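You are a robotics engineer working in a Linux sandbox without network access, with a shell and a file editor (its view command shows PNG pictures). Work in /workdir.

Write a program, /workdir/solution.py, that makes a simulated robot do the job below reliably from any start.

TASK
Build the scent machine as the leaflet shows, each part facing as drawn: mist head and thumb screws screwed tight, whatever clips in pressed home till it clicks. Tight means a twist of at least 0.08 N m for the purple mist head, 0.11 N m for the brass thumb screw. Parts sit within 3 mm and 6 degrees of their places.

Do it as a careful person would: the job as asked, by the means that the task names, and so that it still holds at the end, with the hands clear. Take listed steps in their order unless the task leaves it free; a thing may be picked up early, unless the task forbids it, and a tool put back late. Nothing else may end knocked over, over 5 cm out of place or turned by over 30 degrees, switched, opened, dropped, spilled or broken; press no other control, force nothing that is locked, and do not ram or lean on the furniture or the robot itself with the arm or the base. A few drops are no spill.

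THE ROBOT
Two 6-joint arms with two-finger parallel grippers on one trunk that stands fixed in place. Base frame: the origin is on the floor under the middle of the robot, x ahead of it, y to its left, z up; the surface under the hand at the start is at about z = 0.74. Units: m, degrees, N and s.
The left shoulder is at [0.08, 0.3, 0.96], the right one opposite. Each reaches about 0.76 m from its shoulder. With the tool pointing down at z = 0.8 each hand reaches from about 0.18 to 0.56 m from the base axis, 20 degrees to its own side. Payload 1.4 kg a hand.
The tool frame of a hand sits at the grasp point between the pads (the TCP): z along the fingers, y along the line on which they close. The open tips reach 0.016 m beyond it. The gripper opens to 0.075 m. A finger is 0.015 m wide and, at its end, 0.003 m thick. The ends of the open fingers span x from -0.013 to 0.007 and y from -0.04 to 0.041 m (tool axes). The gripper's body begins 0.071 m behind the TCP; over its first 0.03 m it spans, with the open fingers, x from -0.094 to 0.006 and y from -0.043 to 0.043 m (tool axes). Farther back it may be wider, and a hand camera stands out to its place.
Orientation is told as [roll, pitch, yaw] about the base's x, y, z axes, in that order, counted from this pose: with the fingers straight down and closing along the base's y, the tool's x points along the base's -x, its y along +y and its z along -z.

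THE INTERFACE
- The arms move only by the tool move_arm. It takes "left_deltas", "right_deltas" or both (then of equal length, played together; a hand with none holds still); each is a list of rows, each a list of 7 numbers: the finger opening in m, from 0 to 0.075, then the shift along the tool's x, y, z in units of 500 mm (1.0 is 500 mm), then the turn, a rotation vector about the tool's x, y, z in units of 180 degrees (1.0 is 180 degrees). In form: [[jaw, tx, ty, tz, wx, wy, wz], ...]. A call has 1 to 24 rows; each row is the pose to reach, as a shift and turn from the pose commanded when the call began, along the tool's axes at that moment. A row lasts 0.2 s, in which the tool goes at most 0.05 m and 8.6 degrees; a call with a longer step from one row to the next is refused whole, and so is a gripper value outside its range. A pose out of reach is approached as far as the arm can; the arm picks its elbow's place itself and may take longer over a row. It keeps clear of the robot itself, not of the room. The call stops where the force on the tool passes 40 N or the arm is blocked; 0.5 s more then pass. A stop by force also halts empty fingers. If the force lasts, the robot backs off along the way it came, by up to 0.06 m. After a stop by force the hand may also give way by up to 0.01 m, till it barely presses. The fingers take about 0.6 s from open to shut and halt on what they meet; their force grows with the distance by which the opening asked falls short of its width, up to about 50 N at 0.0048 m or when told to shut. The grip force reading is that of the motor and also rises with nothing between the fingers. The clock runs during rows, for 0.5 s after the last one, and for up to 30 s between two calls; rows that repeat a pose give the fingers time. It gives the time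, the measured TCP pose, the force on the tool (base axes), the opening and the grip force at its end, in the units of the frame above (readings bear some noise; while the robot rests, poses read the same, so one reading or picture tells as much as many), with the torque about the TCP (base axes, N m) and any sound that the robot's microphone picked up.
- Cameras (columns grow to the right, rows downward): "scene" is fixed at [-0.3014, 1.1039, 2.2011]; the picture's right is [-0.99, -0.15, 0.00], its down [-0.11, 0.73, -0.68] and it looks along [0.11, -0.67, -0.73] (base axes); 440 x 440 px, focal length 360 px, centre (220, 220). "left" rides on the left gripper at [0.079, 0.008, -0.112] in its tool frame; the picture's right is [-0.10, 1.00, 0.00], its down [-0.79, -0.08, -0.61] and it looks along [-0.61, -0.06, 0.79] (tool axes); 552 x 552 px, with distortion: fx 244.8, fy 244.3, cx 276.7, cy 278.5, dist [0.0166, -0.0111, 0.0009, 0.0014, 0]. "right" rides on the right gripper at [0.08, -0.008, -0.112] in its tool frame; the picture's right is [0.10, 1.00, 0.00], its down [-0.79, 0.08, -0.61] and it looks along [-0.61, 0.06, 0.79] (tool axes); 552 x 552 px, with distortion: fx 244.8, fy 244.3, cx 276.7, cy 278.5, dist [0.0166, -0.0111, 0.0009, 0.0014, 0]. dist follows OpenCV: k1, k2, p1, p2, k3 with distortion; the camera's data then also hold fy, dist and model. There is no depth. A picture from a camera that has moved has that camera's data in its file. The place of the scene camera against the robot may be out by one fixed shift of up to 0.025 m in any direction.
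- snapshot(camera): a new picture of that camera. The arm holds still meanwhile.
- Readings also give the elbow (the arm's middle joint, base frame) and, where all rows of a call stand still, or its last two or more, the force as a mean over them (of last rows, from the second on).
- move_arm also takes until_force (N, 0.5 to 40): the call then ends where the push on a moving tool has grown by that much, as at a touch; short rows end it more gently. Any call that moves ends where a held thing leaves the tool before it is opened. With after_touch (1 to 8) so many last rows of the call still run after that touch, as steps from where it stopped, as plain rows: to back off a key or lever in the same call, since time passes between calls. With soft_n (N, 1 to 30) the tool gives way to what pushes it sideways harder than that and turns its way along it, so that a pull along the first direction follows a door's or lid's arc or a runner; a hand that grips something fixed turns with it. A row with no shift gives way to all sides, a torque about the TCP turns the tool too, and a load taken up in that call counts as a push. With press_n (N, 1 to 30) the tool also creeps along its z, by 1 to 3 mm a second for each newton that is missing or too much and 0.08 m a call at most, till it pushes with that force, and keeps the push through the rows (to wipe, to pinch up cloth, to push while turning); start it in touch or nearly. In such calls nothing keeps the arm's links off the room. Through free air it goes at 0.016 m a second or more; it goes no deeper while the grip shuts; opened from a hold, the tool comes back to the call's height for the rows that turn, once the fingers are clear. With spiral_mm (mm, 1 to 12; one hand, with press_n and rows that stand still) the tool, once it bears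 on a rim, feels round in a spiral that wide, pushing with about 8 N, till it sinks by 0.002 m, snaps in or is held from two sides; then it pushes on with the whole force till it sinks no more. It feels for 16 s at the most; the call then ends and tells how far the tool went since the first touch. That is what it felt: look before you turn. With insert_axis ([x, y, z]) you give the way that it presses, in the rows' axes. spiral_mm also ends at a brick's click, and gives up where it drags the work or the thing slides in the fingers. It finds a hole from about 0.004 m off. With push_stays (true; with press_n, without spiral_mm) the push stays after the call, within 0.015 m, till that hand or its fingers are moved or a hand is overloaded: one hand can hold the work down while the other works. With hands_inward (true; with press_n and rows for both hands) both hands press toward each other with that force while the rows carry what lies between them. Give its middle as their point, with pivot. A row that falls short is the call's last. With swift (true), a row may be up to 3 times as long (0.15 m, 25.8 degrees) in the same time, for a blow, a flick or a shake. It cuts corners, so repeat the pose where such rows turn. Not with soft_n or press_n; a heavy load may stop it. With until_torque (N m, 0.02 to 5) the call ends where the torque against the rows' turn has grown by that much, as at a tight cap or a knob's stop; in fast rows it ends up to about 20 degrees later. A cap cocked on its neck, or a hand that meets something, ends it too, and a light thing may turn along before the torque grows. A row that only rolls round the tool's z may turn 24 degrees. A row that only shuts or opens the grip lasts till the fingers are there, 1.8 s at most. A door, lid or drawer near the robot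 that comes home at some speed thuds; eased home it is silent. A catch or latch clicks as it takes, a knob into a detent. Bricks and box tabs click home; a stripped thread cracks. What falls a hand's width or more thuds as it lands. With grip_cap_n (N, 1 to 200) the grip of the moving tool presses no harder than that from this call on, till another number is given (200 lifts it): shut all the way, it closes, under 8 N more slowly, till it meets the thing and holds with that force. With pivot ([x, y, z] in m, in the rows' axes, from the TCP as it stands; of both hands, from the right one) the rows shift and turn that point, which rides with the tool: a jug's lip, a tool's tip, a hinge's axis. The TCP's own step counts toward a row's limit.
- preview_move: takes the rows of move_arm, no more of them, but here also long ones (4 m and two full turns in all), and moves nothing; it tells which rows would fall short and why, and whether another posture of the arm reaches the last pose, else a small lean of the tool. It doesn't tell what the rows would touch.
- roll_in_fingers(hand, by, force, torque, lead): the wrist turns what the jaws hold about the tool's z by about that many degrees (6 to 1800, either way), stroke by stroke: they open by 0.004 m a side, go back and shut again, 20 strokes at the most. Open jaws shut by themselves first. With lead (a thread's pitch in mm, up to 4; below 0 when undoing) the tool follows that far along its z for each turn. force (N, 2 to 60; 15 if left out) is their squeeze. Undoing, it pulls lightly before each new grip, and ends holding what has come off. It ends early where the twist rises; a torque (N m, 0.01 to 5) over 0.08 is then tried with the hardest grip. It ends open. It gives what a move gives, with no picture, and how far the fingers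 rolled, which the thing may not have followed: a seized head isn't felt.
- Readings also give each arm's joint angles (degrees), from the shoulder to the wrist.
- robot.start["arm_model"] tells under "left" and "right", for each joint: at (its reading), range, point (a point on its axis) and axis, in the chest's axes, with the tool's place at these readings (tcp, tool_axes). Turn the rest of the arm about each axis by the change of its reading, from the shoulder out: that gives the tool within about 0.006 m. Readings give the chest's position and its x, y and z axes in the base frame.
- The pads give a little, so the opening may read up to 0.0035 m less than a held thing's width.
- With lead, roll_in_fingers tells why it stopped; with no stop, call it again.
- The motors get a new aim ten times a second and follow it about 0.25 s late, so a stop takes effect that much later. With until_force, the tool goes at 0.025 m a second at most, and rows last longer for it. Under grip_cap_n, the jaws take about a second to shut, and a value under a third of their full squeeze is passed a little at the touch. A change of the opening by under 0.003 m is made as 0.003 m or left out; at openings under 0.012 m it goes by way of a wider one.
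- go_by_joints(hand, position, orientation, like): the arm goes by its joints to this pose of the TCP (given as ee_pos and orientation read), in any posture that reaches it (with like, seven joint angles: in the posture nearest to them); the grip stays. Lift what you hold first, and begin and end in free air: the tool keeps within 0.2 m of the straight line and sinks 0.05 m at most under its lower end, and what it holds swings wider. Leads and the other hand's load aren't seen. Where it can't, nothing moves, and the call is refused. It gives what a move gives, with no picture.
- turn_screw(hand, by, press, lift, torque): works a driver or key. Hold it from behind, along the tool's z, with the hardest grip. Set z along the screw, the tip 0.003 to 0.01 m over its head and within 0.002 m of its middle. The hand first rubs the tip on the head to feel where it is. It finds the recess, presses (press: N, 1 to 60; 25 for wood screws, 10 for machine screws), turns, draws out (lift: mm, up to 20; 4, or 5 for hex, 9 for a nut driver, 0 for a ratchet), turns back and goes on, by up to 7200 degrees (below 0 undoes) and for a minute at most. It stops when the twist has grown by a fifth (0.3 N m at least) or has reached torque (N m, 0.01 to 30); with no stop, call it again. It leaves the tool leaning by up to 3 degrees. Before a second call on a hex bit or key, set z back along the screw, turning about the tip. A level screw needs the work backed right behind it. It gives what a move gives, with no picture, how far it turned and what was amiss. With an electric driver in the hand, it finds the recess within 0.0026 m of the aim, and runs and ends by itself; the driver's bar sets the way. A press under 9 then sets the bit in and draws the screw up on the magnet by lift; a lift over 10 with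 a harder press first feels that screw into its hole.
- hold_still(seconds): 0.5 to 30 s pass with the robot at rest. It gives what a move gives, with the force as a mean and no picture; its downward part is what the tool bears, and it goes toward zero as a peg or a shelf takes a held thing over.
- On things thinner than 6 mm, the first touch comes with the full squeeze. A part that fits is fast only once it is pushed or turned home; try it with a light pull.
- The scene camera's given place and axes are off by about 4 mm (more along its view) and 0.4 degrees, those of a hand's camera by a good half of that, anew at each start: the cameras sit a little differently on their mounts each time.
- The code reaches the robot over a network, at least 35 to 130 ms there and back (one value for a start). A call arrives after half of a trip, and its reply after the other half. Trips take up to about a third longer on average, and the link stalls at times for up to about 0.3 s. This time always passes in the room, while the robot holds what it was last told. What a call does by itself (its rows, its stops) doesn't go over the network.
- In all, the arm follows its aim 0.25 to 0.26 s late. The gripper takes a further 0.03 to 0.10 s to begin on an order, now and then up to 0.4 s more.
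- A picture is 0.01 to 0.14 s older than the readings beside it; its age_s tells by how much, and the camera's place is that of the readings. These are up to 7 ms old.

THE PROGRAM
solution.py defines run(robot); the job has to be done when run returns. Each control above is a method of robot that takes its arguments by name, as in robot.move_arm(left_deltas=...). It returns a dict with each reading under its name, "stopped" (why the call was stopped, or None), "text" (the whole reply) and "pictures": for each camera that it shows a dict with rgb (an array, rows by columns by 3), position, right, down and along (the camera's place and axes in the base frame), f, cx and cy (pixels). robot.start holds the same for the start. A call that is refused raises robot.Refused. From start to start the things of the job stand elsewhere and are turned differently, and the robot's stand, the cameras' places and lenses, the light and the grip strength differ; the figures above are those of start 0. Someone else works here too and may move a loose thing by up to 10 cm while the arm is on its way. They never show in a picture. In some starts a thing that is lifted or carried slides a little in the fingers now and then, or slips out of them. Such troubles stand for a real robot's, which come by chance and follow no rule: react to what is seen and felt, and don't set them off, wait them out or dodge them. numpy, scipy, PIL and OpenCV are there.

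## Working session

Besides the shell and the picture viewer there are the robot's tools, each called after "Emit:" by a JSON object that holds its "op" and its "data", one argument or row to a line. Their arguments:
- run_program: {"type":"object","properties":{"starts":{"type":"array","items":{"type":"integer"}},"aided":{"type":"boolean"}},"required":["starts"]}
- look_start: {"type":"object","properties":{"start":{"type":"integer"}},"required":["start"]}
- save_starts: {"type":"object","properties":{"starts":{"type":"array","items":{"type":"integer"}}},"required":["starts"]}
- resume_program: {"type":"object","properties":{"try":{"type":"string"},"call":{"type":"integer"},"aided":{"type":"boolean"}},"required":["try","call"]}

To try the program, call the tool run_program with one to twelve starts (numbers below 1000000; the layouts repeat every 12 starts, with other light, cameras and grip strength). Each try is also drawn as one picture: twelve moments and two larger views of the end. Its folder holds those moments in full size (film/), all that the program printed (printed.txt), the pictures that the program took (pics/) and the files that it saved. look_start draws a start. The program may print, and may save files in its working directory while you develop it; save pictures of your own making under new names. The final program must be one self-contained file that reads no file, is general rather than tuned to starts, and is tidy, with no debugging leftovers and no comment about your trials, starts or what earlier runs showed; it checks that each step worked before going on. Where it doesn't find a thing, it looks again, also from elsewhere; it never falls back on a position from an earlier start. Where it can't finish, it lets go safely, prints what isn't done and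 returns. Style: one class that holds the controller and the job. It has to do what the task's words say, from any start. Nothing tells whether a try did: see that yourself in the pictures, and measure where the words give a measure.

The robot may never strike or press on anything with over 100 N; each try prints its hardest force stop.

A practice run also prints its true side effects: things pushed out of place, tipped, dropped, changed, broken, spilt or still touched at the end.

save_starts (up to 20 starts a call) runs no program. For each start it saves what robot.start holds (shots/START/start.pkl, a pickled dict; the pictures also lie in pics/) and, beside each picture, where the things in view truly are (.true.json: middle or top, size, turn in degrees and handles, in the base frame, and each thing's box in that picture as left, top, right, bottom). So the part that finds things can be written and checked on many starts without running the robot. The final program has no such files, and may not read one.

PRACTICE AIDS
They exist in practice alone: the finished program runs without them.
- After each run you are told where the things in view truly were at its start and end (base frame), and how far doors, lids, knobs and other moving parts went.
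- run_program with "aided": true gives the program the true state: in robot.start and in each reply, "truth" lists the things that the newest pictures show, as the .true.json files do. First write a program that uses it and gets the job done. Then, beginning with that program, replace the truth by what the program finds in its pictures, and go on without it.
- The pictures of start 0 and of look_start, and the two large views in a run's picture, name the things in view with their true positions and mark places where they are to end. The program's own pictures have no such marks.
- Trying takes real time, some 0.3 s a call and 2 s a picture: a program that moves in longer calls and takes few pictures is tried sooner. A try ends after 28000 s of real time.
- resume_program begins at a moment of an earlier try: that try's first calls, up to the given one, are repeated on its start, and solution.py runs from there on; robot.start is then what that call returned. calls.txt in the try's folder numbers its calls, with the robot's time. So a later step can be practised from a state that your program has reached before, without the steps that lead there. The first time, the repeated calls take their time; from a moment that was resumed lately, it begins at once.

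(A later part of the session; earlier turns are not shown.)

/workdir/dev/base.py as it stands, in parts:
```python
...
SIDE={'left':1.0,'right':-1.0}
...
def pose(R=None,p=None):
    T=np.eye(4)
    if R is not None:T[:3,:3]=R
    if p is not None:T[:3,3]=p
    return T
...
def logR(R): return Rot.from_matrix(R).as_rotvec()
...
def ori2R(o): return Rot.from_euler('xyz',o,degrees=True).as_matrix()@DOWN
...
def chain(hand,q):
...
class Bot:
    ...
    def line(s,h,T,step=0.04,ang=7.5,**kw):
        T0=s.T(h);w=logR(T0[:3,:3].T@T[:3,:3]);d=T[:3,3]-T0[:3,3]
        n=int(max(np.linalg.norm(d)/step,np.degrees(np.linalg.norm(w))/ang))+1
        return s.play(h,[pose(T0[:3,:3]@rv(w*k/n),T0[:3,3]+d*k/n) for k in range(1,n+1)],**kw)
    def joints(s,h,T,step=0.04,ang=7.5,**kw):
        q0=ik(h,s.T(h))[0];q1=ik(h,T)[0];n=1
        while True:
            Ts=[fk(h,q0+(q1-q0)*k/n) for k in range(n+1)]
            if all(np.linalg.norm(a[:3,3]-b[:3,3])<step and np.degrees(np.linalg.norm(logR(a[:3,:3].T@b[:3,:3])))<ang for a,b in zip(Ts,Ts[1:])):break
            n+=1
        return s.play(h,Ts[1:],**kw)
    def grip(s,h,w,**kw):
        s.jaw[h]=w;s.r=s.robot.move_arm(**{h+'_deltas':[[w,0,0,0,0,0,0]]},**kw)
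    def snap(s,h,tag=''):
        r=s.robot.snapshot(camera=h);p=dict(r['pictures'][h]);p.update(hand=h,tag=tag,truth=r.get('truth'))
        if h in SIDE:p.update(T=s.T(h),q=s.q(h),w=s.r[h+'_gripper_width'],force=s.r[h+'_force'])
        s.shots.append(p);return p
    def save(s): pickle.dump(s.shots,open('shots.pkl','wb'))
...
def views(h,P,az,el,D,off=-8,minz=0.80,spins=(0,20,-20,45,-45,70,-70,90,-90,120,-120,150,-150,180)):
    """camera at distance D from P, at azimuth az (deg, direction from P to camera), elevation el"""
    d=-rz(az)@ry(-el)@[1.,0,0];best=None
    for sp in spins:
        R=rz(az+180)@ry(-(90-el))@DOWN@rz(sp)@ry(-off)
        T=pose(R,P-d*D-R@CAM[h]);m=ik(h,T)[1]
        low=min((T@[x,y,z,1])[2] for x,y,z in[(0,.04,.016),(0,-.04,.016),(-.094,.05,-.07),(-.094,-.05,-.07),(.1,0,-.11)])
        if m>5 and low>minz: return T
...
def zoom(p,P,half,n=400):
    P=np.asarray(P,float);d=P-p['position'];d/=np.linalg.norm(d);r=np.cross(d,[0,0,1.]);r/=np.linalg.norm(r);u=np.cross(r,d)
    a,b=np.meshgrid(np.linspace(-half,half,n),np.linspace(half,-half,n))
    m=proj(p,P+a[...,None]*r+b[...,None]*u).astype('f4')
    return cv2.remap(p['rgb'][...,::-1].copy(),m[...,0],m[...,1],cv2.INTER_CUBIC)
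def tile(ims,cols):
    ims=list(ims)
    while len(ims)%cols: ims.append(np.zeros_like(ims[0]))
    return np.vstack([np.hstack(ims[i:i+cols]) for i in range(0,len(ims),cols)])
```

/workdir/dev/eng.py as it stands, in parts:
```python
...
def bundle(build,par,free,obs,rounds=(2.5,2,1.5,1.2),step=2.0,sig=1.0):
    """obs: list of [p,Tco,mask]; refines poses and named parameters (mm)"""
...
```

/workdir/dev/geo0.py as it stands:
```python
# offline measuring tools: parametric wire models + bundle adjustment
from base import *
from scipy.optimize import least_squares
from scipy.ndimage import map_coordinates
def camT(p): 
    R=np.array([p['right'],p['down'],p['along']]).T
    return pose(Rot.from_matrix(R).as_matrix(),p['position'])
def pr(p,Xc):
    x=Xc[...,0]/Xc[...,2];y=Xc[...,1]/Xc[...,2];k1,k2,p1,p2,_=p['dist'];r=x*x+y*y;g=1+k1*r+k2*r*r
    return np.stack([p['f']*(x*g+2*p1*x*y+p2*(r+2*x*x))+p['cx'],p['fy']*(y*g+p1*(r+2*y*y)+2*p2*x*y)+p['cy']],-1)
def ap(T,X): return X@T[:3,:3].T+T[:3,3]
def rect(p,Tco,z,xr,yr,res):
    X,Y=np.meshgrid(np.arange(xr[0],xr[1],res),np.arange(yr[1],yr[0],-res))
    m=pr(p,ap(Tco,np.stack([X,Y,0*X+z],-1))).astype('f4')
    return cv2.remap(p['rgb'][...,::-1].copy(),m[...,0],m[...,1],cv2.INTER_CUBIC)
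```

View /workdir/pics/m.png

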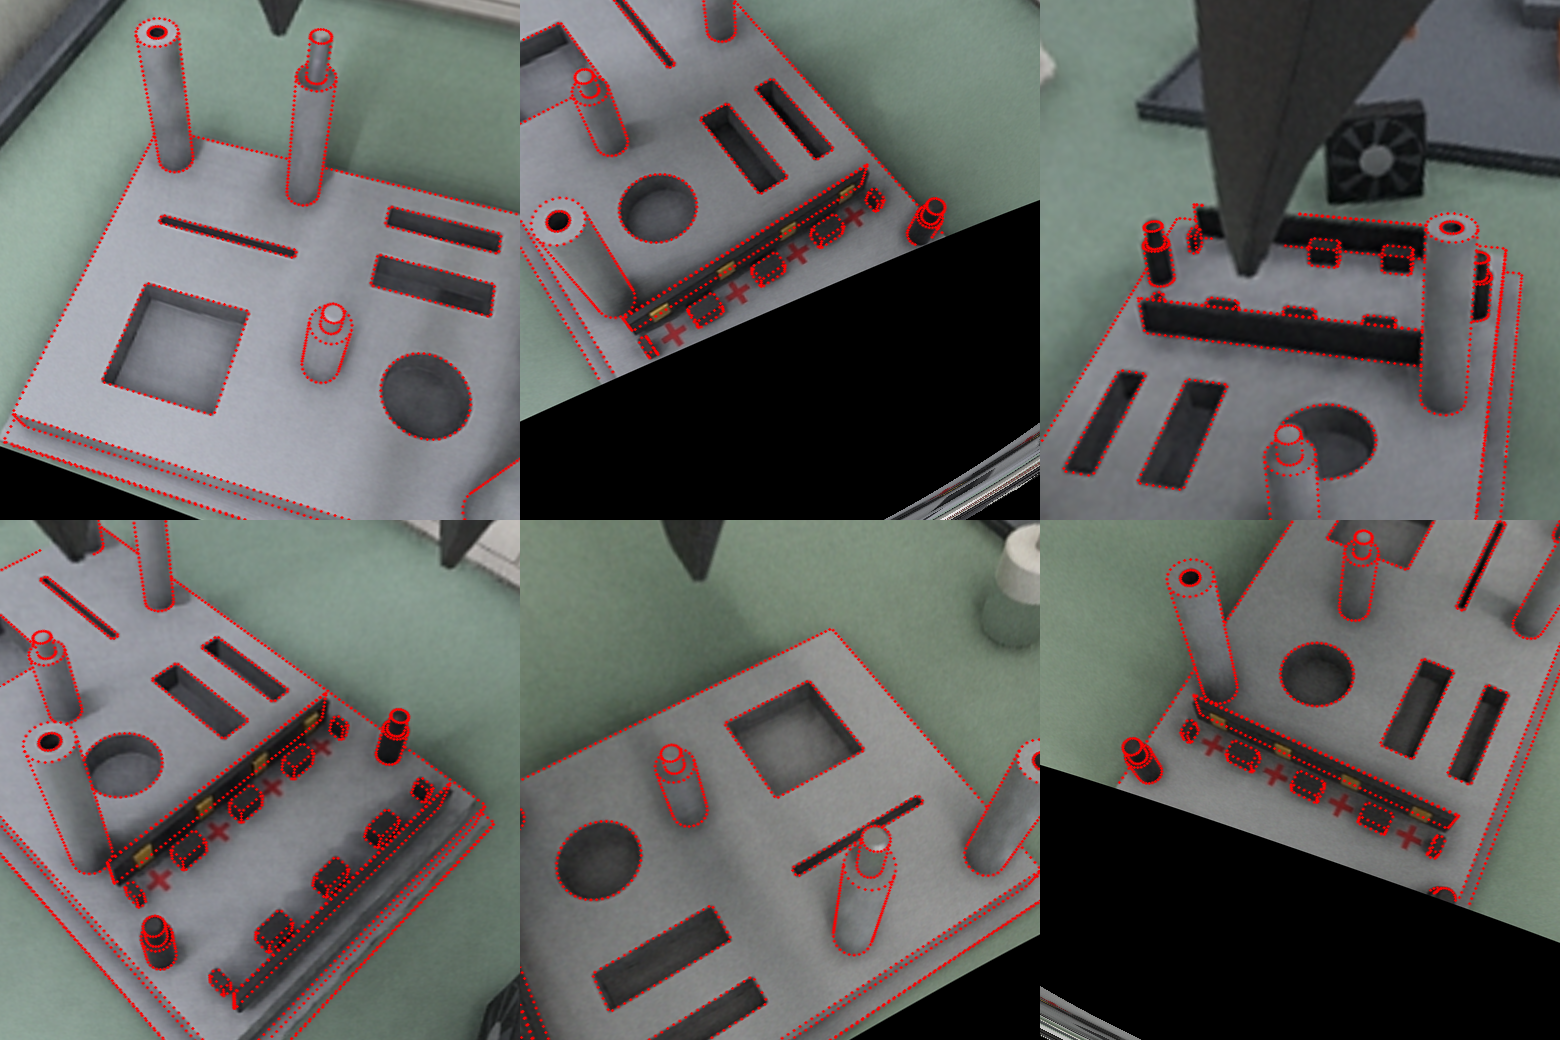

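```bash
cd /workdir/dev; cat > fitch3.py <<'EOF'
from fitch import *
par,obs=pickle.load(open('ch1.pkl','rb'))
par.update(w1=-100.5,w2=-45.5,wt=3,zf=3,fy=135)
bundle(build,par,['w1','w2','wz','wl','zf','mz','kz','kz2'],obs,(1.5,1.2,1.2))
pickle.dump((par,obs),open('ch2.pkl','wb'))
for p,T,m in obs:
    Twc=p['Tw']@pose(p=[0,0,.001])@inv(T);Ttc=inv(p['T'])@camT(p);q=ik(p['hand'],Twc@inv(Ttc))[0];q0=ik(p['hand'],p['T'])[0]
    print(p['run'],p['hand'],np.degrees(q0).round(),np.degrees(q-q0).round(2),(Twc@inv(Ttc)-p['T'])[:3,3].round(4),p['force'])
EOF
time python3 fitch3.py
```

```text
w1=-100.88(0.01) w2=-46.10(0.01) wz=30.07(0.02) wl=97.55(0.03) zf=2.73(0.01) mz=23.45(0.01) kz=30.90(0.03) kz2=37.87(0.02)
med res 0.15599050745368004
006_start0 right [ 7. 52. 56. 69. 83. 77.] [ 0.61 -2.15  2.37 -2.45  1.52  1.32] [0.0031 0.0015 0.0055] [-7.5, -1.2, -1.7]
006_start0 right [22. 51. 57. 57. 96. 22.] [ 1.02 -2.47  3.39 -2.85  1.23  1.66] [-0.0016  0.0063  0.0056] [2.2, 0.8, 0.4]
006_start0 right [ 22.  41.  73.  46.  80. -27.] [ 1.17 -2.48  3.05 -2.41  1.42  1.58] [-0.0047  0.0055  0.0062] [-0.5, -0.8, -0.7]
006_start0 right [ 23.  50.  56.  67. 110.  72.] [ 1.03 -2.09  2.6  -2.54  1.33  1.58] [0.0013 0.0063 0.0064] [-2.5, -2.4, -0.9]
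006_start0 right [ 27.  27. 102.  18. 107.  23.] [ 1.24 -2.    1.87 -1.73  1.54  1.69] [-0.0032  0.0059  0.0085] [2.3, 1.5, -0.3]
006_start0 right [ 18.  40.  74.  52.  66. -59.] [ 0.9  -2.52  2.91 -2.22  1.33  1.3 ] [-0.004   0.0028  0.0061] [-6.4, -1.5, -0.4]
006_start0 right [15. 53. 55. 68. 83. 85.] [ 0.95 -2.17  2.6  -2.69  1.48  1.35] [0.0018 0.0049 0.0052] [-7.9, -1.3, -1.7]
006_start0 right [29. 59. 40. 66. 98. 29.] [ 1.11 -3.26  5.2  -3.83  1.33  1.76] [-0.0026  0.0071  0.0052] [1.2, 0.6, 0.4]
006_start0 right [ 29.  47.  63.  50.  83. -19.] [ 1.23 -2.37  3.2  -2.47  1.61  1.73] [-0.0051  0.0057  0.0055] [6.2, 3.2, -0.9]
006_start0 right [ 31.  62.  32.  81. 111.  80.] [ 1.15 -3.53  5.67 -4.2   1.45  1.72] [-0.      0.0073  0.006 ] [-7.1, -3.9, -1.5]
006_start0 right [ 36.  33.  93.  23. 111.  30.] [ 1.46 -1.69  1.75 -1.7   1.74  1.8 ] [-0.0044  0.0074  0.0076] [4.3, 3.6, -0.4]
006_start0 right [ 26.  43.  69.  50.  69. -51.] [ 1.08 -2.64  3.42 -2.61  1.5   1.44] [-0.0054  0.0036  0.0056] [-2.0, -0.7, -0.8]
006_start0 right [13. 47. 64. 54. 94. 13.] [ 0.98 -2.49  3.2  -2.68  1.31  1.64] [-0.001   0.0056  0.0061] [-3.7, -0.3, -1.3]
006_start0 right [ 13.  38.  78.  46.  77. -36.] [ 0.88 -2.49  2.99 -2.37  1.2   1.38] [-0.0035  0.0039  0.0059] [-5.5, -1.3, -1.0]
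006_start0 right [ 15.  44.  66.  59. 109.  62.] [ 0.89 -2.16  2.51 -2.53  1.13  1.47] [0.0018 0.0052 0.0069] [-7.0, -2.8, -1.4]
006_start0 right [ 17.  22. 109.  14. 101.  14.] [ 1.24 -2.24  1.93 -1.66  1.55  1.65] [-0.0028  0.0058  0.0091] [-1.2, 0.1, -0.2]
006_start0 right [ 17.  55.  48.  81. 116.  98.] [ 0.9  -2.27  3.07 -3.15  1.23  1.48] [0.0041 0.0053 0.0055] [-7.7, -3.2, -0.7]
006_start8 left [29. 62. 35. 68. 98. 28.] [  0.16  11.37 -21.4   12.19   1.79  -0.68] [ 0.0036  0.0028 -0.0056] [-1.1, 0.5, 0.6]
006_start8 left [ 31.  47.  64.  63. 111.  99.] [-0.41  1.99 -2.58  2.4   1.86 -1.14] [ 0.0025  0.0089 -0.0045] [-5.9, 4.3, -1.3]
006_start8 left [ 30.  47.  62.  50.  83. -19.] [ 0.82  3.93 -6.14  4.45  2.16 -0.11] [ 0.0023 -0.0024 -0.0058] [-7.0, 3.5, -1.6]
006_start8 left [ 36.  34.  91.  24. 110.  30.] [-0.31  2.46 -3.26  2.68  1.42 -1.17] [ 0.0059  0.0049 -0.0052] [-1.4, 2.7, 0.0]
006_start8 left [ 26.  44.  67.  51.  69. -50.] [ 1.18  2.97 -4.52  3.55  2.24  0.27] [-0.0003 -0.0042 -0.0055] [-7.4, 1.7, 0.4]
006_start8 left [23. 62. 38. 75. 84. 93.] [ 0.27  4.16 -6.73  4.86  2.05 -0.68] [-0.0011  0.004  -0.0089] [-7.5, 2.9, 0.0]
006_start8 left [32. 65. 31. 68. 97. 51.] [ -0.13   9.57 -17.63  10.3    1.79  -0.81] [ 0.0032  0.0061 -0.0079] [0.0, 0.5, -0.4]
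006_start8 left [ 38.  62.  35.  79. 112. 106.] [-0.38  3.   -4.6   3.57  1.98 -1.09] [ 0.0023  0.0098 -0.0054] [3.3, -3.1, 0.8]
006_start8 left [ 36.  59.  40.  59.  85. -13.] [  0.69   7.16 -12.55   7.81   2.2   -0.37] [ 0.0018 -0.0012 -0.0077] [6.7, -5.8, 0.4]
006_start8 left [ 33.  53.  51.  55.  71. -43.] [ 1.01  4.3  -7.08  5.04  2.3   0.02] [-0.0004 -0.0032 -0.0069] [-4.2, 2.1, -0.6]
006_start8 left [ 27.  26. 103.  17. 105.  21.] [ 0.05  2.52 -3.3   2.76  1.4  -0.86] [ 0.0049  0.0023 -0.0049] [-1.1, 1.4, -1.1]
006_start8 right [ 43.  62.  37.  58.  90. -26.] [ 0.8  -0.34  1.22 -1.31  1.59 -0.21] [-0.001   0.0032 -0.0014] [6.5, 5.7, 0.7]
006_start8 right [ 45.  51.  61.  41. 115.  38.] [ 0.45  0.81 -1.1   0.23  1.43 -0.49] [ 0.0016  0.0017 -0.0004] [6.1, 6.6, 0.3]
006_start8 right [ 36.  62.  34.  63.  71. -40.] [ 0.89 -1.92  3.75 -2.79  1.79 -0.12] [-0.0015  0.0032  0.0001] [-6.9, -3.1, -2.2]
006_start8 right [19. 57. 48. 70. 83. 88.] [ 0.11 -0.59  1.25 -1.28  0.87 -0.66] [ 0.0009 -0.0013 -0.0014] [8.2, 2.3, 0.7]
006_start8 right [28. 55. 48. 60. 96. 48.] [ 0.33 -0.05  0.06 -0.52  1.13 -0.29] [0.0019 0.0005 0.0003] [-6.0, -3.6, -1.8]
006_start8 right [ 34.  51.  55.  68. 111. 102.] [ 0.06 -0.22  0.31 -0.58  0.79 -0.56] [ 0.0018 -0.0009  0.0009] [-6.6, -5.3, -1.2]
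006_start8 right [ 40.  37.  84.  29. 113.  34.] [ 0.49  0.25 -0.39 -0.18  1.39 -0.45] [0.0014 0.0014 0.0013] [2.6, 2.1, 0.3]
real	0m3.202s
user	0m4.667s
sys	0m0.736s
```

```bash
cd /workdir/dev; cat > calib0.py <<'EOF'
from fitch import *
par,obs=pickle.load(open('ch2.pkl','rb'))
def grav(h,q):
    T,P,A=chain(h,q);ms=[(1.4,(P[1]+P[2])/2,2),(1.0,(P[2]+P[3])/2,3),(.45,P[4],4),(1.0,(T@[-.044,0,-.1,1])[:3],6)]
    return np.array([sum(A[j]@np.cross(c-P[j],[0,0,-9.81*m]) for m,c,k in ms if j<k) for j in range(6)])
def tau(p):
    T,P,A=chain(p['hand'],p['q']);return np.array([A[j]@np.cross(T[:3,3]-P[j],p['force']) for j in range(6)])
for run,h in(('006_start0','right'),('006_start8','left'),('006_start8','right')):
  O=[o for o in obs if o[0]['run']==run and o[0]['hand']==h]
  for mode in(0,1):
    Ttc=inv(O[0][0]['T'])@camT(O[0][0])
    def f(x,full=False):
        Tw=O[0][0]['Tw']@pose(rz(x[2]),[x[0]*1e-3,x[1]*1e-3,.001]);r=[]
        for p,T,m in O:
            q=ik(h,p['T'])[0];q=q+np.radians(x[3:9]+mode*x[15:21]*grav(h,q))
            E=inv(fk(h,q)@Ttc@pose(rv(np.radians(x[12:15])),x[9:12]*1e-3))@Tw@inv(T)
            Et=Ttc@E@inv(Ttc)
            r.append(np.r_[Et[:3,3]*1e3,np.degrees(logR(Et[:3,:3]))])
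        if full:return np.array(r)
        return np.r_[(np.array(r)/[.6,.6,.6,.2,.2,.2]).ravel(),x[:3]/.4,x[3:9]/2,x[9:12]/1.5,x[12:15]/.25,x[15:21]/[.1,.1,.1,.5,.5,.5]]
    x=least_squares(f,np.zeros(21)).x;print(run,h,x.round(2));print('  rms',f(x,1).std(0).round(2),'max',abs(f(x,1)).max(0).round(2))
EOF
time python3 calib0.py
```

```text
006_start0 right [ 0.63 -2.45 -0.06  0.94 -1.43  1.59 -2.02  1.42  1.79  0.98  2.47 -0.39 -0.1   0.06 -0.    0.    0.    0.    0.    0.    0.  ]
  rms [1.02 0.81 0.79 0.17 0.11 0.16] max [1.81 1.76 1.56 0.32 0.28 0.29]
006_start0 right [ 0.46 -1.81  0.01  0.94 -3.23  1.29 -1.94  1.39  1.72  1.03  1.19  0.81 -0.21  0.06 -0.   -0.    0.14  0.09  0.31  0.71  0.  ]
  rms [0.86 0.8  0.4  0.18 0.1  0.16] max [1.68 2.   0.82 0.38 0.19 0.28]
006_start8 left [-0.92 -1.87 -0.02  0.37  1.09 -1.41  2.28  2.06 -0.42 -0.68  1.08  5.96  0.25 -0.07  0.02  0.    0.    0.    0.    0.    0.  ]
  rms [1.25 1.07 0.78 0.19 0.19 0.11] max [2.98 2.74 1.38 0.33 0.4  0.18]
006_start8 left [-0.75 -1.55  0.11  0.39  1.58 -1.85  2.13  2.   -0.31 -0.42  1.46  5.61  0.24  0.04  0.08  0.   -0.02  0.01  0.56 -0.74  0.  ]
  rms [1.05 0.81 0.8  0.25 0.23 0.09] max [2.7  2.11 1.52 0.42 0.4  0.18]
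006_start8 right [-0.41  0.54  0.44  0.36 -0.74  1.46 -1.29  1.02 -0.87  1.9   1.72  2.43  0.09  0.05 -0.13  0.    0.    0.    0.    0.    0.  ]
  rms [1.18 0.68 0.98 0.18 0.13 0.19] max [1.72 1.21 1.45 0.39 0.18 0.29]
006_start8 right [-0.36  0.49  0.47  0.35 -1.54  0.82 -1.34  0.97 -0.91  1.9   1.49  2.81  0.04  0.01 -0.16 -0.    0.06  0.14  0.09  0.21  0.  ]
  rms [1.1  0.66 0.88 0.17 0.12 0.18] max [1.55 1.16 1.17 0.37 0.19 0.29]
real	0m7.710s
user	0m7.746s
sys	0m0.110s
```

```bash
cd /workdir
cat > solution.py <<'EOF'
import sys; sys.path.insert(0,'/workdir/dev')
from base import *
def run(robot):
    b=Bot(robot);things={}
    def note(tr):
        for t in tr: things[(t['name'],tuple(t['centre']))]=t
    note(b.truth);log=open('log.txt','w')
    for h in SIDE:
        home=b.T(h);s=SIDE[h]
        for x,y,yaw in((.42,.25,0),(.45,.42,0),(.45,.3,60),(.45,.3,-60)):
            b.joints(h,pose(ori2R([0,-5,yaw]),[x,y*s,.97]));note(b.snap(h,('survey',))['truth'])
        b.joints(h,home)
    for t in things.values(): print(t,file=log)
    cov=[t for t in things.values() if 'cover' in t['name']][0]['centre'];ch=[t for t in things.values() if 'chassis' in t['name']][0]['centre']
    for h in SIDE:
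        home=b.T(h);done=set()
        for t in things.values():
            P=np.array(t['centre']);n=t['name']
            if (P[1]>ch[1])!=(h=='left') or any(k in n for k in('chassis','leaflet','board')) or (n in done and 'cell' in n):continue
            done.add(n)
            for az,el in ((180,70),(225,45),(135,45),(180,35),(265,60),(95,60)):
                for D in ((.24,.28) if 'cover' in n else (.15,.18,.22)):
                    T=views(h,P,az,el,D,off=-12,minz=0.803)
                    if T is None:continue
                    pts=np.array([(T@[x,y,z,1])[:3] for x,y,z in[(0,.04,.016),(0,-.04,.016),(-.094,.05,-.07),(-.094,-.05,-.07),(.1,0,-.11)]])
                    if any(((abs(pts[:,:2]-c[:2])<w).all(1)&(pts[:,2]<.86)).any() for c,w in((cov,[.09,.14]),(ch,[.14,.14]))):continue
                    U=b.T(h);U[2,3]+=.04;b.line(h,U);U=T.copy();U[2,3]+=.04;b.joints(h,U);b.line(h,T);b.snap(h,(n,P));break
        b.joints(h,home)
    for w in (0.075,0.03,0.0):
      b.grip('right',w);b.grip('left',w)
      for h in SIDE:b.snap(h,('jaw',w))
    b.save()
EOF
```

```text
(no output)
```

Emit:
{"op": "run_program", "data": {
  "starts": [0,2,3],
  "aided": true
}}

```text
start 0: the program ran to its end; ended at 456 s after 345 calls; force stops 0; side effects: none; picture: runs/007_start0/film.png
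truly, at the start (base frame, m): scent machine chassis middle [0.51, -0.123, 0.784], turned 97.0 degrees; black fan middle [0.524, -0.287, 0.76], turned 25.0 degrees; yellow air filter middle [0.412, -0.449, 0.768], turned -90.0 degrees; air pump middle [0.628, -0.402, 0.771], turned -40.0 degrees; square oil bottle middle [0.567, -0.437, 0.769], turned 28.0 degrees; white suction tube middle [0.493, -0.483, 0.763], turned -118.0 degrees; white cover middle [0.572, 0.185, 0.794], turned -90.0 degrees; blue cell middle [0.343, 0.3, 0.747], turned -69.0 degrees; blue cell middle [0.42, 0.18, 0.753], turned 40.0 degrees; blue cell middle [0.448, 0.268, 0.756], turned -90.0 degrees; blue cell middle [0.428, 0.103, 0.753], turned 107.0 degrees; red cell strap middle [0.467, 0.13, 0.751], turned 0.0 degrees; green circuit card middle [0.361, -0.555, 0.746], turned -77.0 degrees; orange air bridge middle [0.46, -0.416, 0.753], turned 100.0 degrees; purple mist head middle [0.592, -0.338, 0.761], turned -168.0 degrees; brass thumb screw middle [0.344, -0.45, 0.752], turned 67.0 degrees
truly, at the end (base frame, m): scent machine chassis middle [0.51, -0.123, 0.784], turned 97.0 degrees; black fan middle [0.524, -0.287, 0.76], turned 25.0 degrees; yellow air filter middle [0.412, -0.449, 0.768], turned -90.0 degrees; air pump middle [0.628, -0.402, 0.771], turned -40.0 degrees; square oil bottle middle [0.567, -0.437, 0.769], turned 28.0 degrees; white suction tube middle [0.493, -0.483, 0.763], turned -118.0 degrees; white cover middle [0.572, 0.185, 0.794], turned -90.0 degrees; blue cell middle [0.343, 0.3, 0.747], turned -69.0 degrees; blue cell middle [0.42, 0.18, 0.753], turned 40.0 degrees; blue cell middle [0.448, 0.268, 0.756], turned -90.0 degrees; blue cell middle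 [0.428, 0.103, 0.753], turned 107.0 degrees; red cell strap middle [0.467, 0.13, 0.751], turned 0.0 degrees; green circuit card middle [0.361, -0.555, 0.746], turned -77.0 degrees; orange air bridge middle [0.46, -0.416, 0.753], turned 100.0 degrees; purple mist head middle [0.592, -0.338, 0.761], turned -168.0 degrees; brass thumb screw middle [0.641, -0.508, 0.758], turned 83.0 degrees

start 2: the program ran to its end; ended at 384 s after 309 calls; force stops 0; side effects: none; picture: runs/007_start2/film.png
truly, at the start (base frame, m): scent machine chassis middle [0.586, 0.016, 0.784], turned -174.0 degrees; black fan middle [0.573, -0.178, 0.766], turned -137.0 degrees; yellow air filter middle [0.453, -0.275, 0.768], turned -90.0 degrees; air pump middle [0.5, -0.233, 0.771], turned 98.0 degrees; square oil bottle middle [0.573, -0.339, 0.769], turned -124.0 degrees; white suction tube middle [0.62, -0.176, 0.751], turned -6.0 degrees; white cover middle [0.622, 0.335, 0.794], turned -90.0 degrees; blue cell middle [0.449, 0.295, 0.753], turned 59.0 degrees; blue cell middle [0.522, 0.483, 0.747], turned 9.0 degrees; blue cell middle [0.612, 0.492, 0.747], turned -5.0 degrees; blue cell middle [0.434, 0.435, 0.758], turned 67.0 degrees; red cell strap middle [0.517, 0.28, 0.751], turned 0.0 degrees; green circuit card middle [0.41, -0.137, 0.747], turned -69.0 degrees; orange air bridge middle [0.512, -0.121, 0.747], turned 3.0 degrees; purple mist head middle [0.711, -0.27, 0.755], turned -100.0 degrees; brass thumb screw middle [0.396, -0.312, 0.752], turned 52.0 degrees
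truly, at the end (base frame, m): scent machine chassis middle [0.586, 0.016, 0.784], turned -174.0 degrees; black fan middle [0.573, -0.178, 0.766], turned -137.0 degrees; yellow air filter middle [0.453, -0.275, 0.768], turned -90.0 degrees; air pump middle [0.5, -0.233, 0.771], turned 98.0 degrees; square oil bottle middle [0.573, -0.339, 0.769], turned -124.0 degrees; white suction tube middle [0.62, -0.176, 0.751], turned -6.0 degrees; white cover middle [0.622, 0.335, 0.794], turned -90.0 degrees; blue cell middle [0.449, 0.295, 0.753], turned 59.0 degrees; blue cell middle [0.522, 0.483, 0.747], turned 9.0 degrees; blue cell middle [0.612, 0.492, 0.747], turned -5.0 degrees; blue cell middle [0.434, 0.435, 0.758], turned 67.0 degrees; red cell strap middle [0.517, 0.28, 0.751], turned 0.0 degrees; green circuit card middle [0.41, -0.137, 0.747], turned -69.0 degrees; orange air bridge middle [0.512, -0.121, 0.747], turned 3.0 degrees; purple mist head middle [0.711, -0.27, 0.755], turned -100.0 degrees; brass thumb screw middle [0.396, -0.312, 0.752], turned 52.0 degrees

start 3: the program ran to its end; ended at 402 s after 304 calls; force stops 0; side effects: none; picture: runs/007_start3/film.png
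truly, at the start (base frame, m): scent machine chassis middle [0.537, -0.105, 0.784], turned 160.0 degrees; black fan middle [0.662, -0.35, 0.746], turned -56.0 degrees; yellow air filter middle [0.396, -0.413, 0.768], turned -89.0 degrees; air pump middle [0.661, -0.455, 0.765], turned 24.0 degrees; square oil bottle middle [0.562, -0.358, 0.769], turned 97.0 degrees; white suction tube middle [0.378, -0.536, 0.769], turned 54.0 degrees; white cover middle [0.572, 0.185, 0.794], turned -90.0 degrees; blue cell middle [0.447, 0.219, 0.753], turned 13.0 degrees; blue cell middle [0.381, 0.219, 0.756], turned 96.0 degrees; blue cell middle [0.398, 0.351, 0.747], turned 167.0 degrees; blue cell middle [0.478, 0.268, 0.756], turned -90.0 degrees; red cell strap middle [0.467, 0.13, 0.751], turned 0.0 degrees; green circuit card middle [0.496, -0.32, 0.75], turned 71.0 degrees; orange air bridge middle [0.578, -0.502, 0.753], turned 88.0 degrees; purple mist head middle [0.517, -0.433, 0.761], turned -5.0 degrees; brass thumb screw middle [0.368, -0.355, 0.758], turned -166.0 degrees
truly, at the end (base frame, m): scent machine chassis middle [0.537, -0.105, 0.784], turned 160.0 degrees; black fan middle [0.662, -0.35, 0.746], turned -56.0 degrees; yellow air filter middle [0.396, -0.413, 0.768], turned -89.0 degrees; square oil bottle middle [0.592, -0.323, 0.769], turned 96.0 degrees; white cover middle [0.572, 0.185, 0.794], turned -90.0 degrees; blue cell middle [0.447, 0.219, 0.753], turned 13.0 degrees; blue cell middle [0.381, 0.219, 0.756], turned 96.0 degrees; blue cell middle [0.398, 0.351, 0.747], turned 167.0 degrees; blue cell middle [0.478, 0.268, 0.756], turned -90.0 degrees; red cell strap middle [0.467, 0.13, 0.751], turned 0.0 degrees; green circuit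 card middle [0.496, -0.32, 0.75], turned 71.0 degrees; purple mist head middle [0.517, -0.433, 0.761], turned -5.0 degrees; brass thumb screw middle [0.368, -0.355, 0.758], turned -166.0 degrees; brass thumb screw middle [0.443, -0.372, 0.758], turned 112.0 degrees; silver nozzle middle [0.345, 0.084, 0.749], turned -158.0 degrees; black timer wheel middle [0.53, 0.037, 0.747], turned -172.0 degrees
```

```bash
cd /workdir/dev; ls -l --time-style=full-iso ../runs/007_start*/{solution.py,shots.pkl} | cut -c30-; grep -hE "board|wheel|nozzle" ../runs/007_start0/log.txt; cat > vw.py <<'EOF'
from base import *
import sys
def load(s): return pickle.load(open(f'../runs/007_start{s}/shots.pkl','rb'))
if __name__=='__main__':
  ims=[];D={}
  for a in sys.argv[1:]:
    s,n=a.split(':');A=D.setdefault(s,None) or load(s);D[s]=A
    r=[zoom(p,p['tag'][1],.15 if n=='cover' else .075 if n=='strap' else .04,260) for p in A if n in p['tag'][0]][:6]
    ims+=r+[np.zeros((260,260,3),'u1')]*(6-len(r))
  cv2.imwrite('../pics/m.png',tile(ims,6))
EOF
python3 vw.py 0:card 3:card 0:fan 3:fan 0:filter 0:mist
```

```text
6791 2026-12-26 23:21:35.241256629 +0000 ../runs/007_start0/shots.pkl
1765 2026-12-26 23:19:00.555526499 +0000 ../runs/007_start0/solution.py
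1079 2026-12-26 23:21:20.149255993 +0000 ../runs/007_start2/shots.pkl
1765 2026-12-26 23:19:01.754983857 +0000 ../runs/007_start2/solution.py
4344 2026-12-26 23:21:19.973255985 +0000 ../runs/007_start3/shots.pkl
1765 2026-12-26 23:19:01.222176316 +0000 ../runs/007_start3/solution.py
{'name': 'silver nozzle', 'centre': [0.405, 0.333, 0.749], 'size': [0.022, 0.022, 0.019], 'yaw': 165.0, 'tilt': 0, 'foot_top_z': [0.74, 0.759]}
{'name': 'black timer wheel', 'centre': [0.34, 0.176, 0.747], 'size': [0.022, 0.022, 0.014], 'yaw': 90.0, 'tilt': 0, 'foot_top_z': [0.74, 0.754]}
```

View /workdir/pics/m.png

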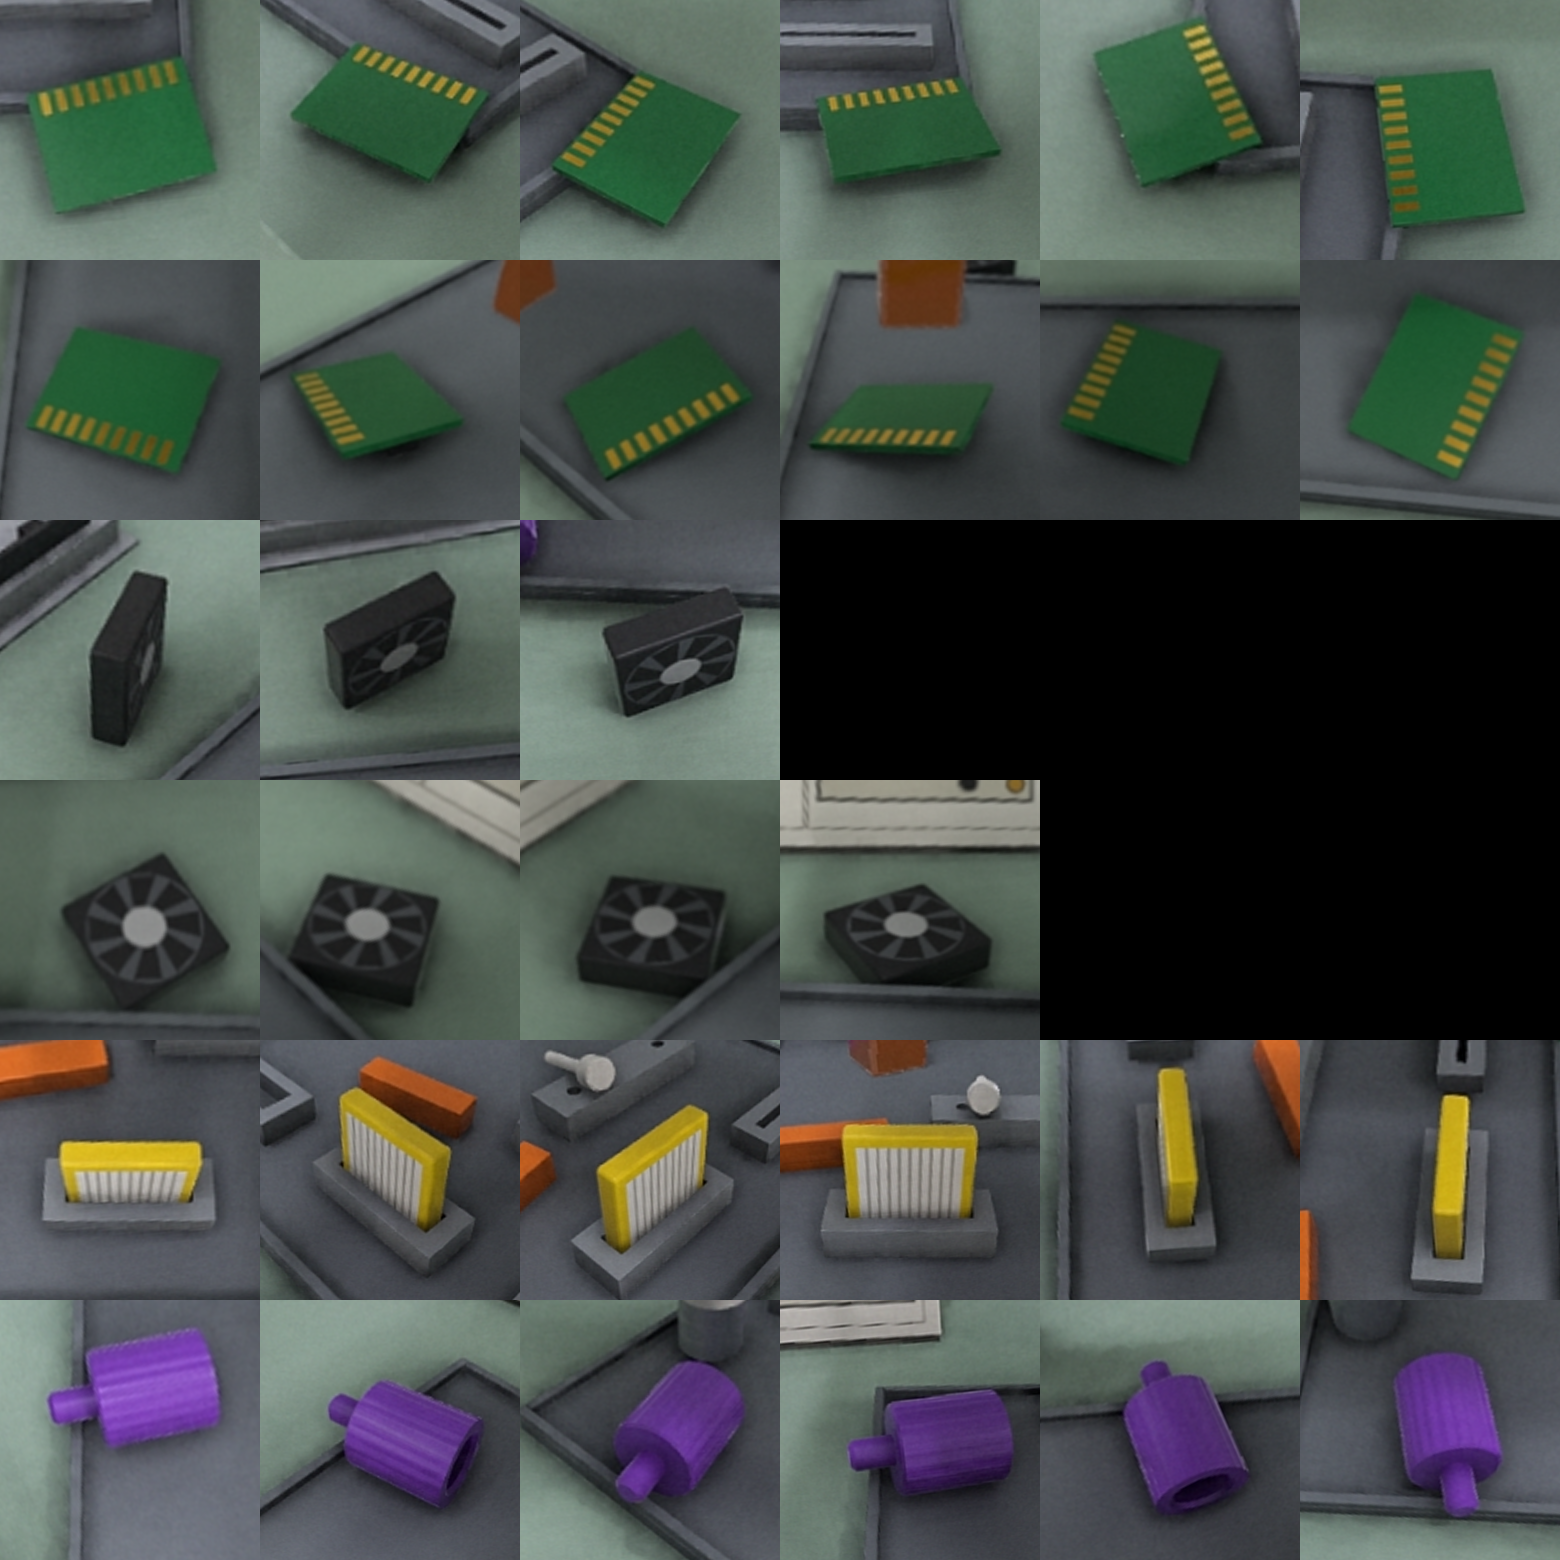

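```bash
cd /workdir/dev; python3 vw.py 0:bottle 0:pump 0:tube 3:tube 2:bridge 3:screw; cp ../pics/m.png ../pics/m2.png; python3 vw.py 0:cell 0:strap 0:nozzle 0:wheel 0:cover 2:card
```

```text
(no output)
```

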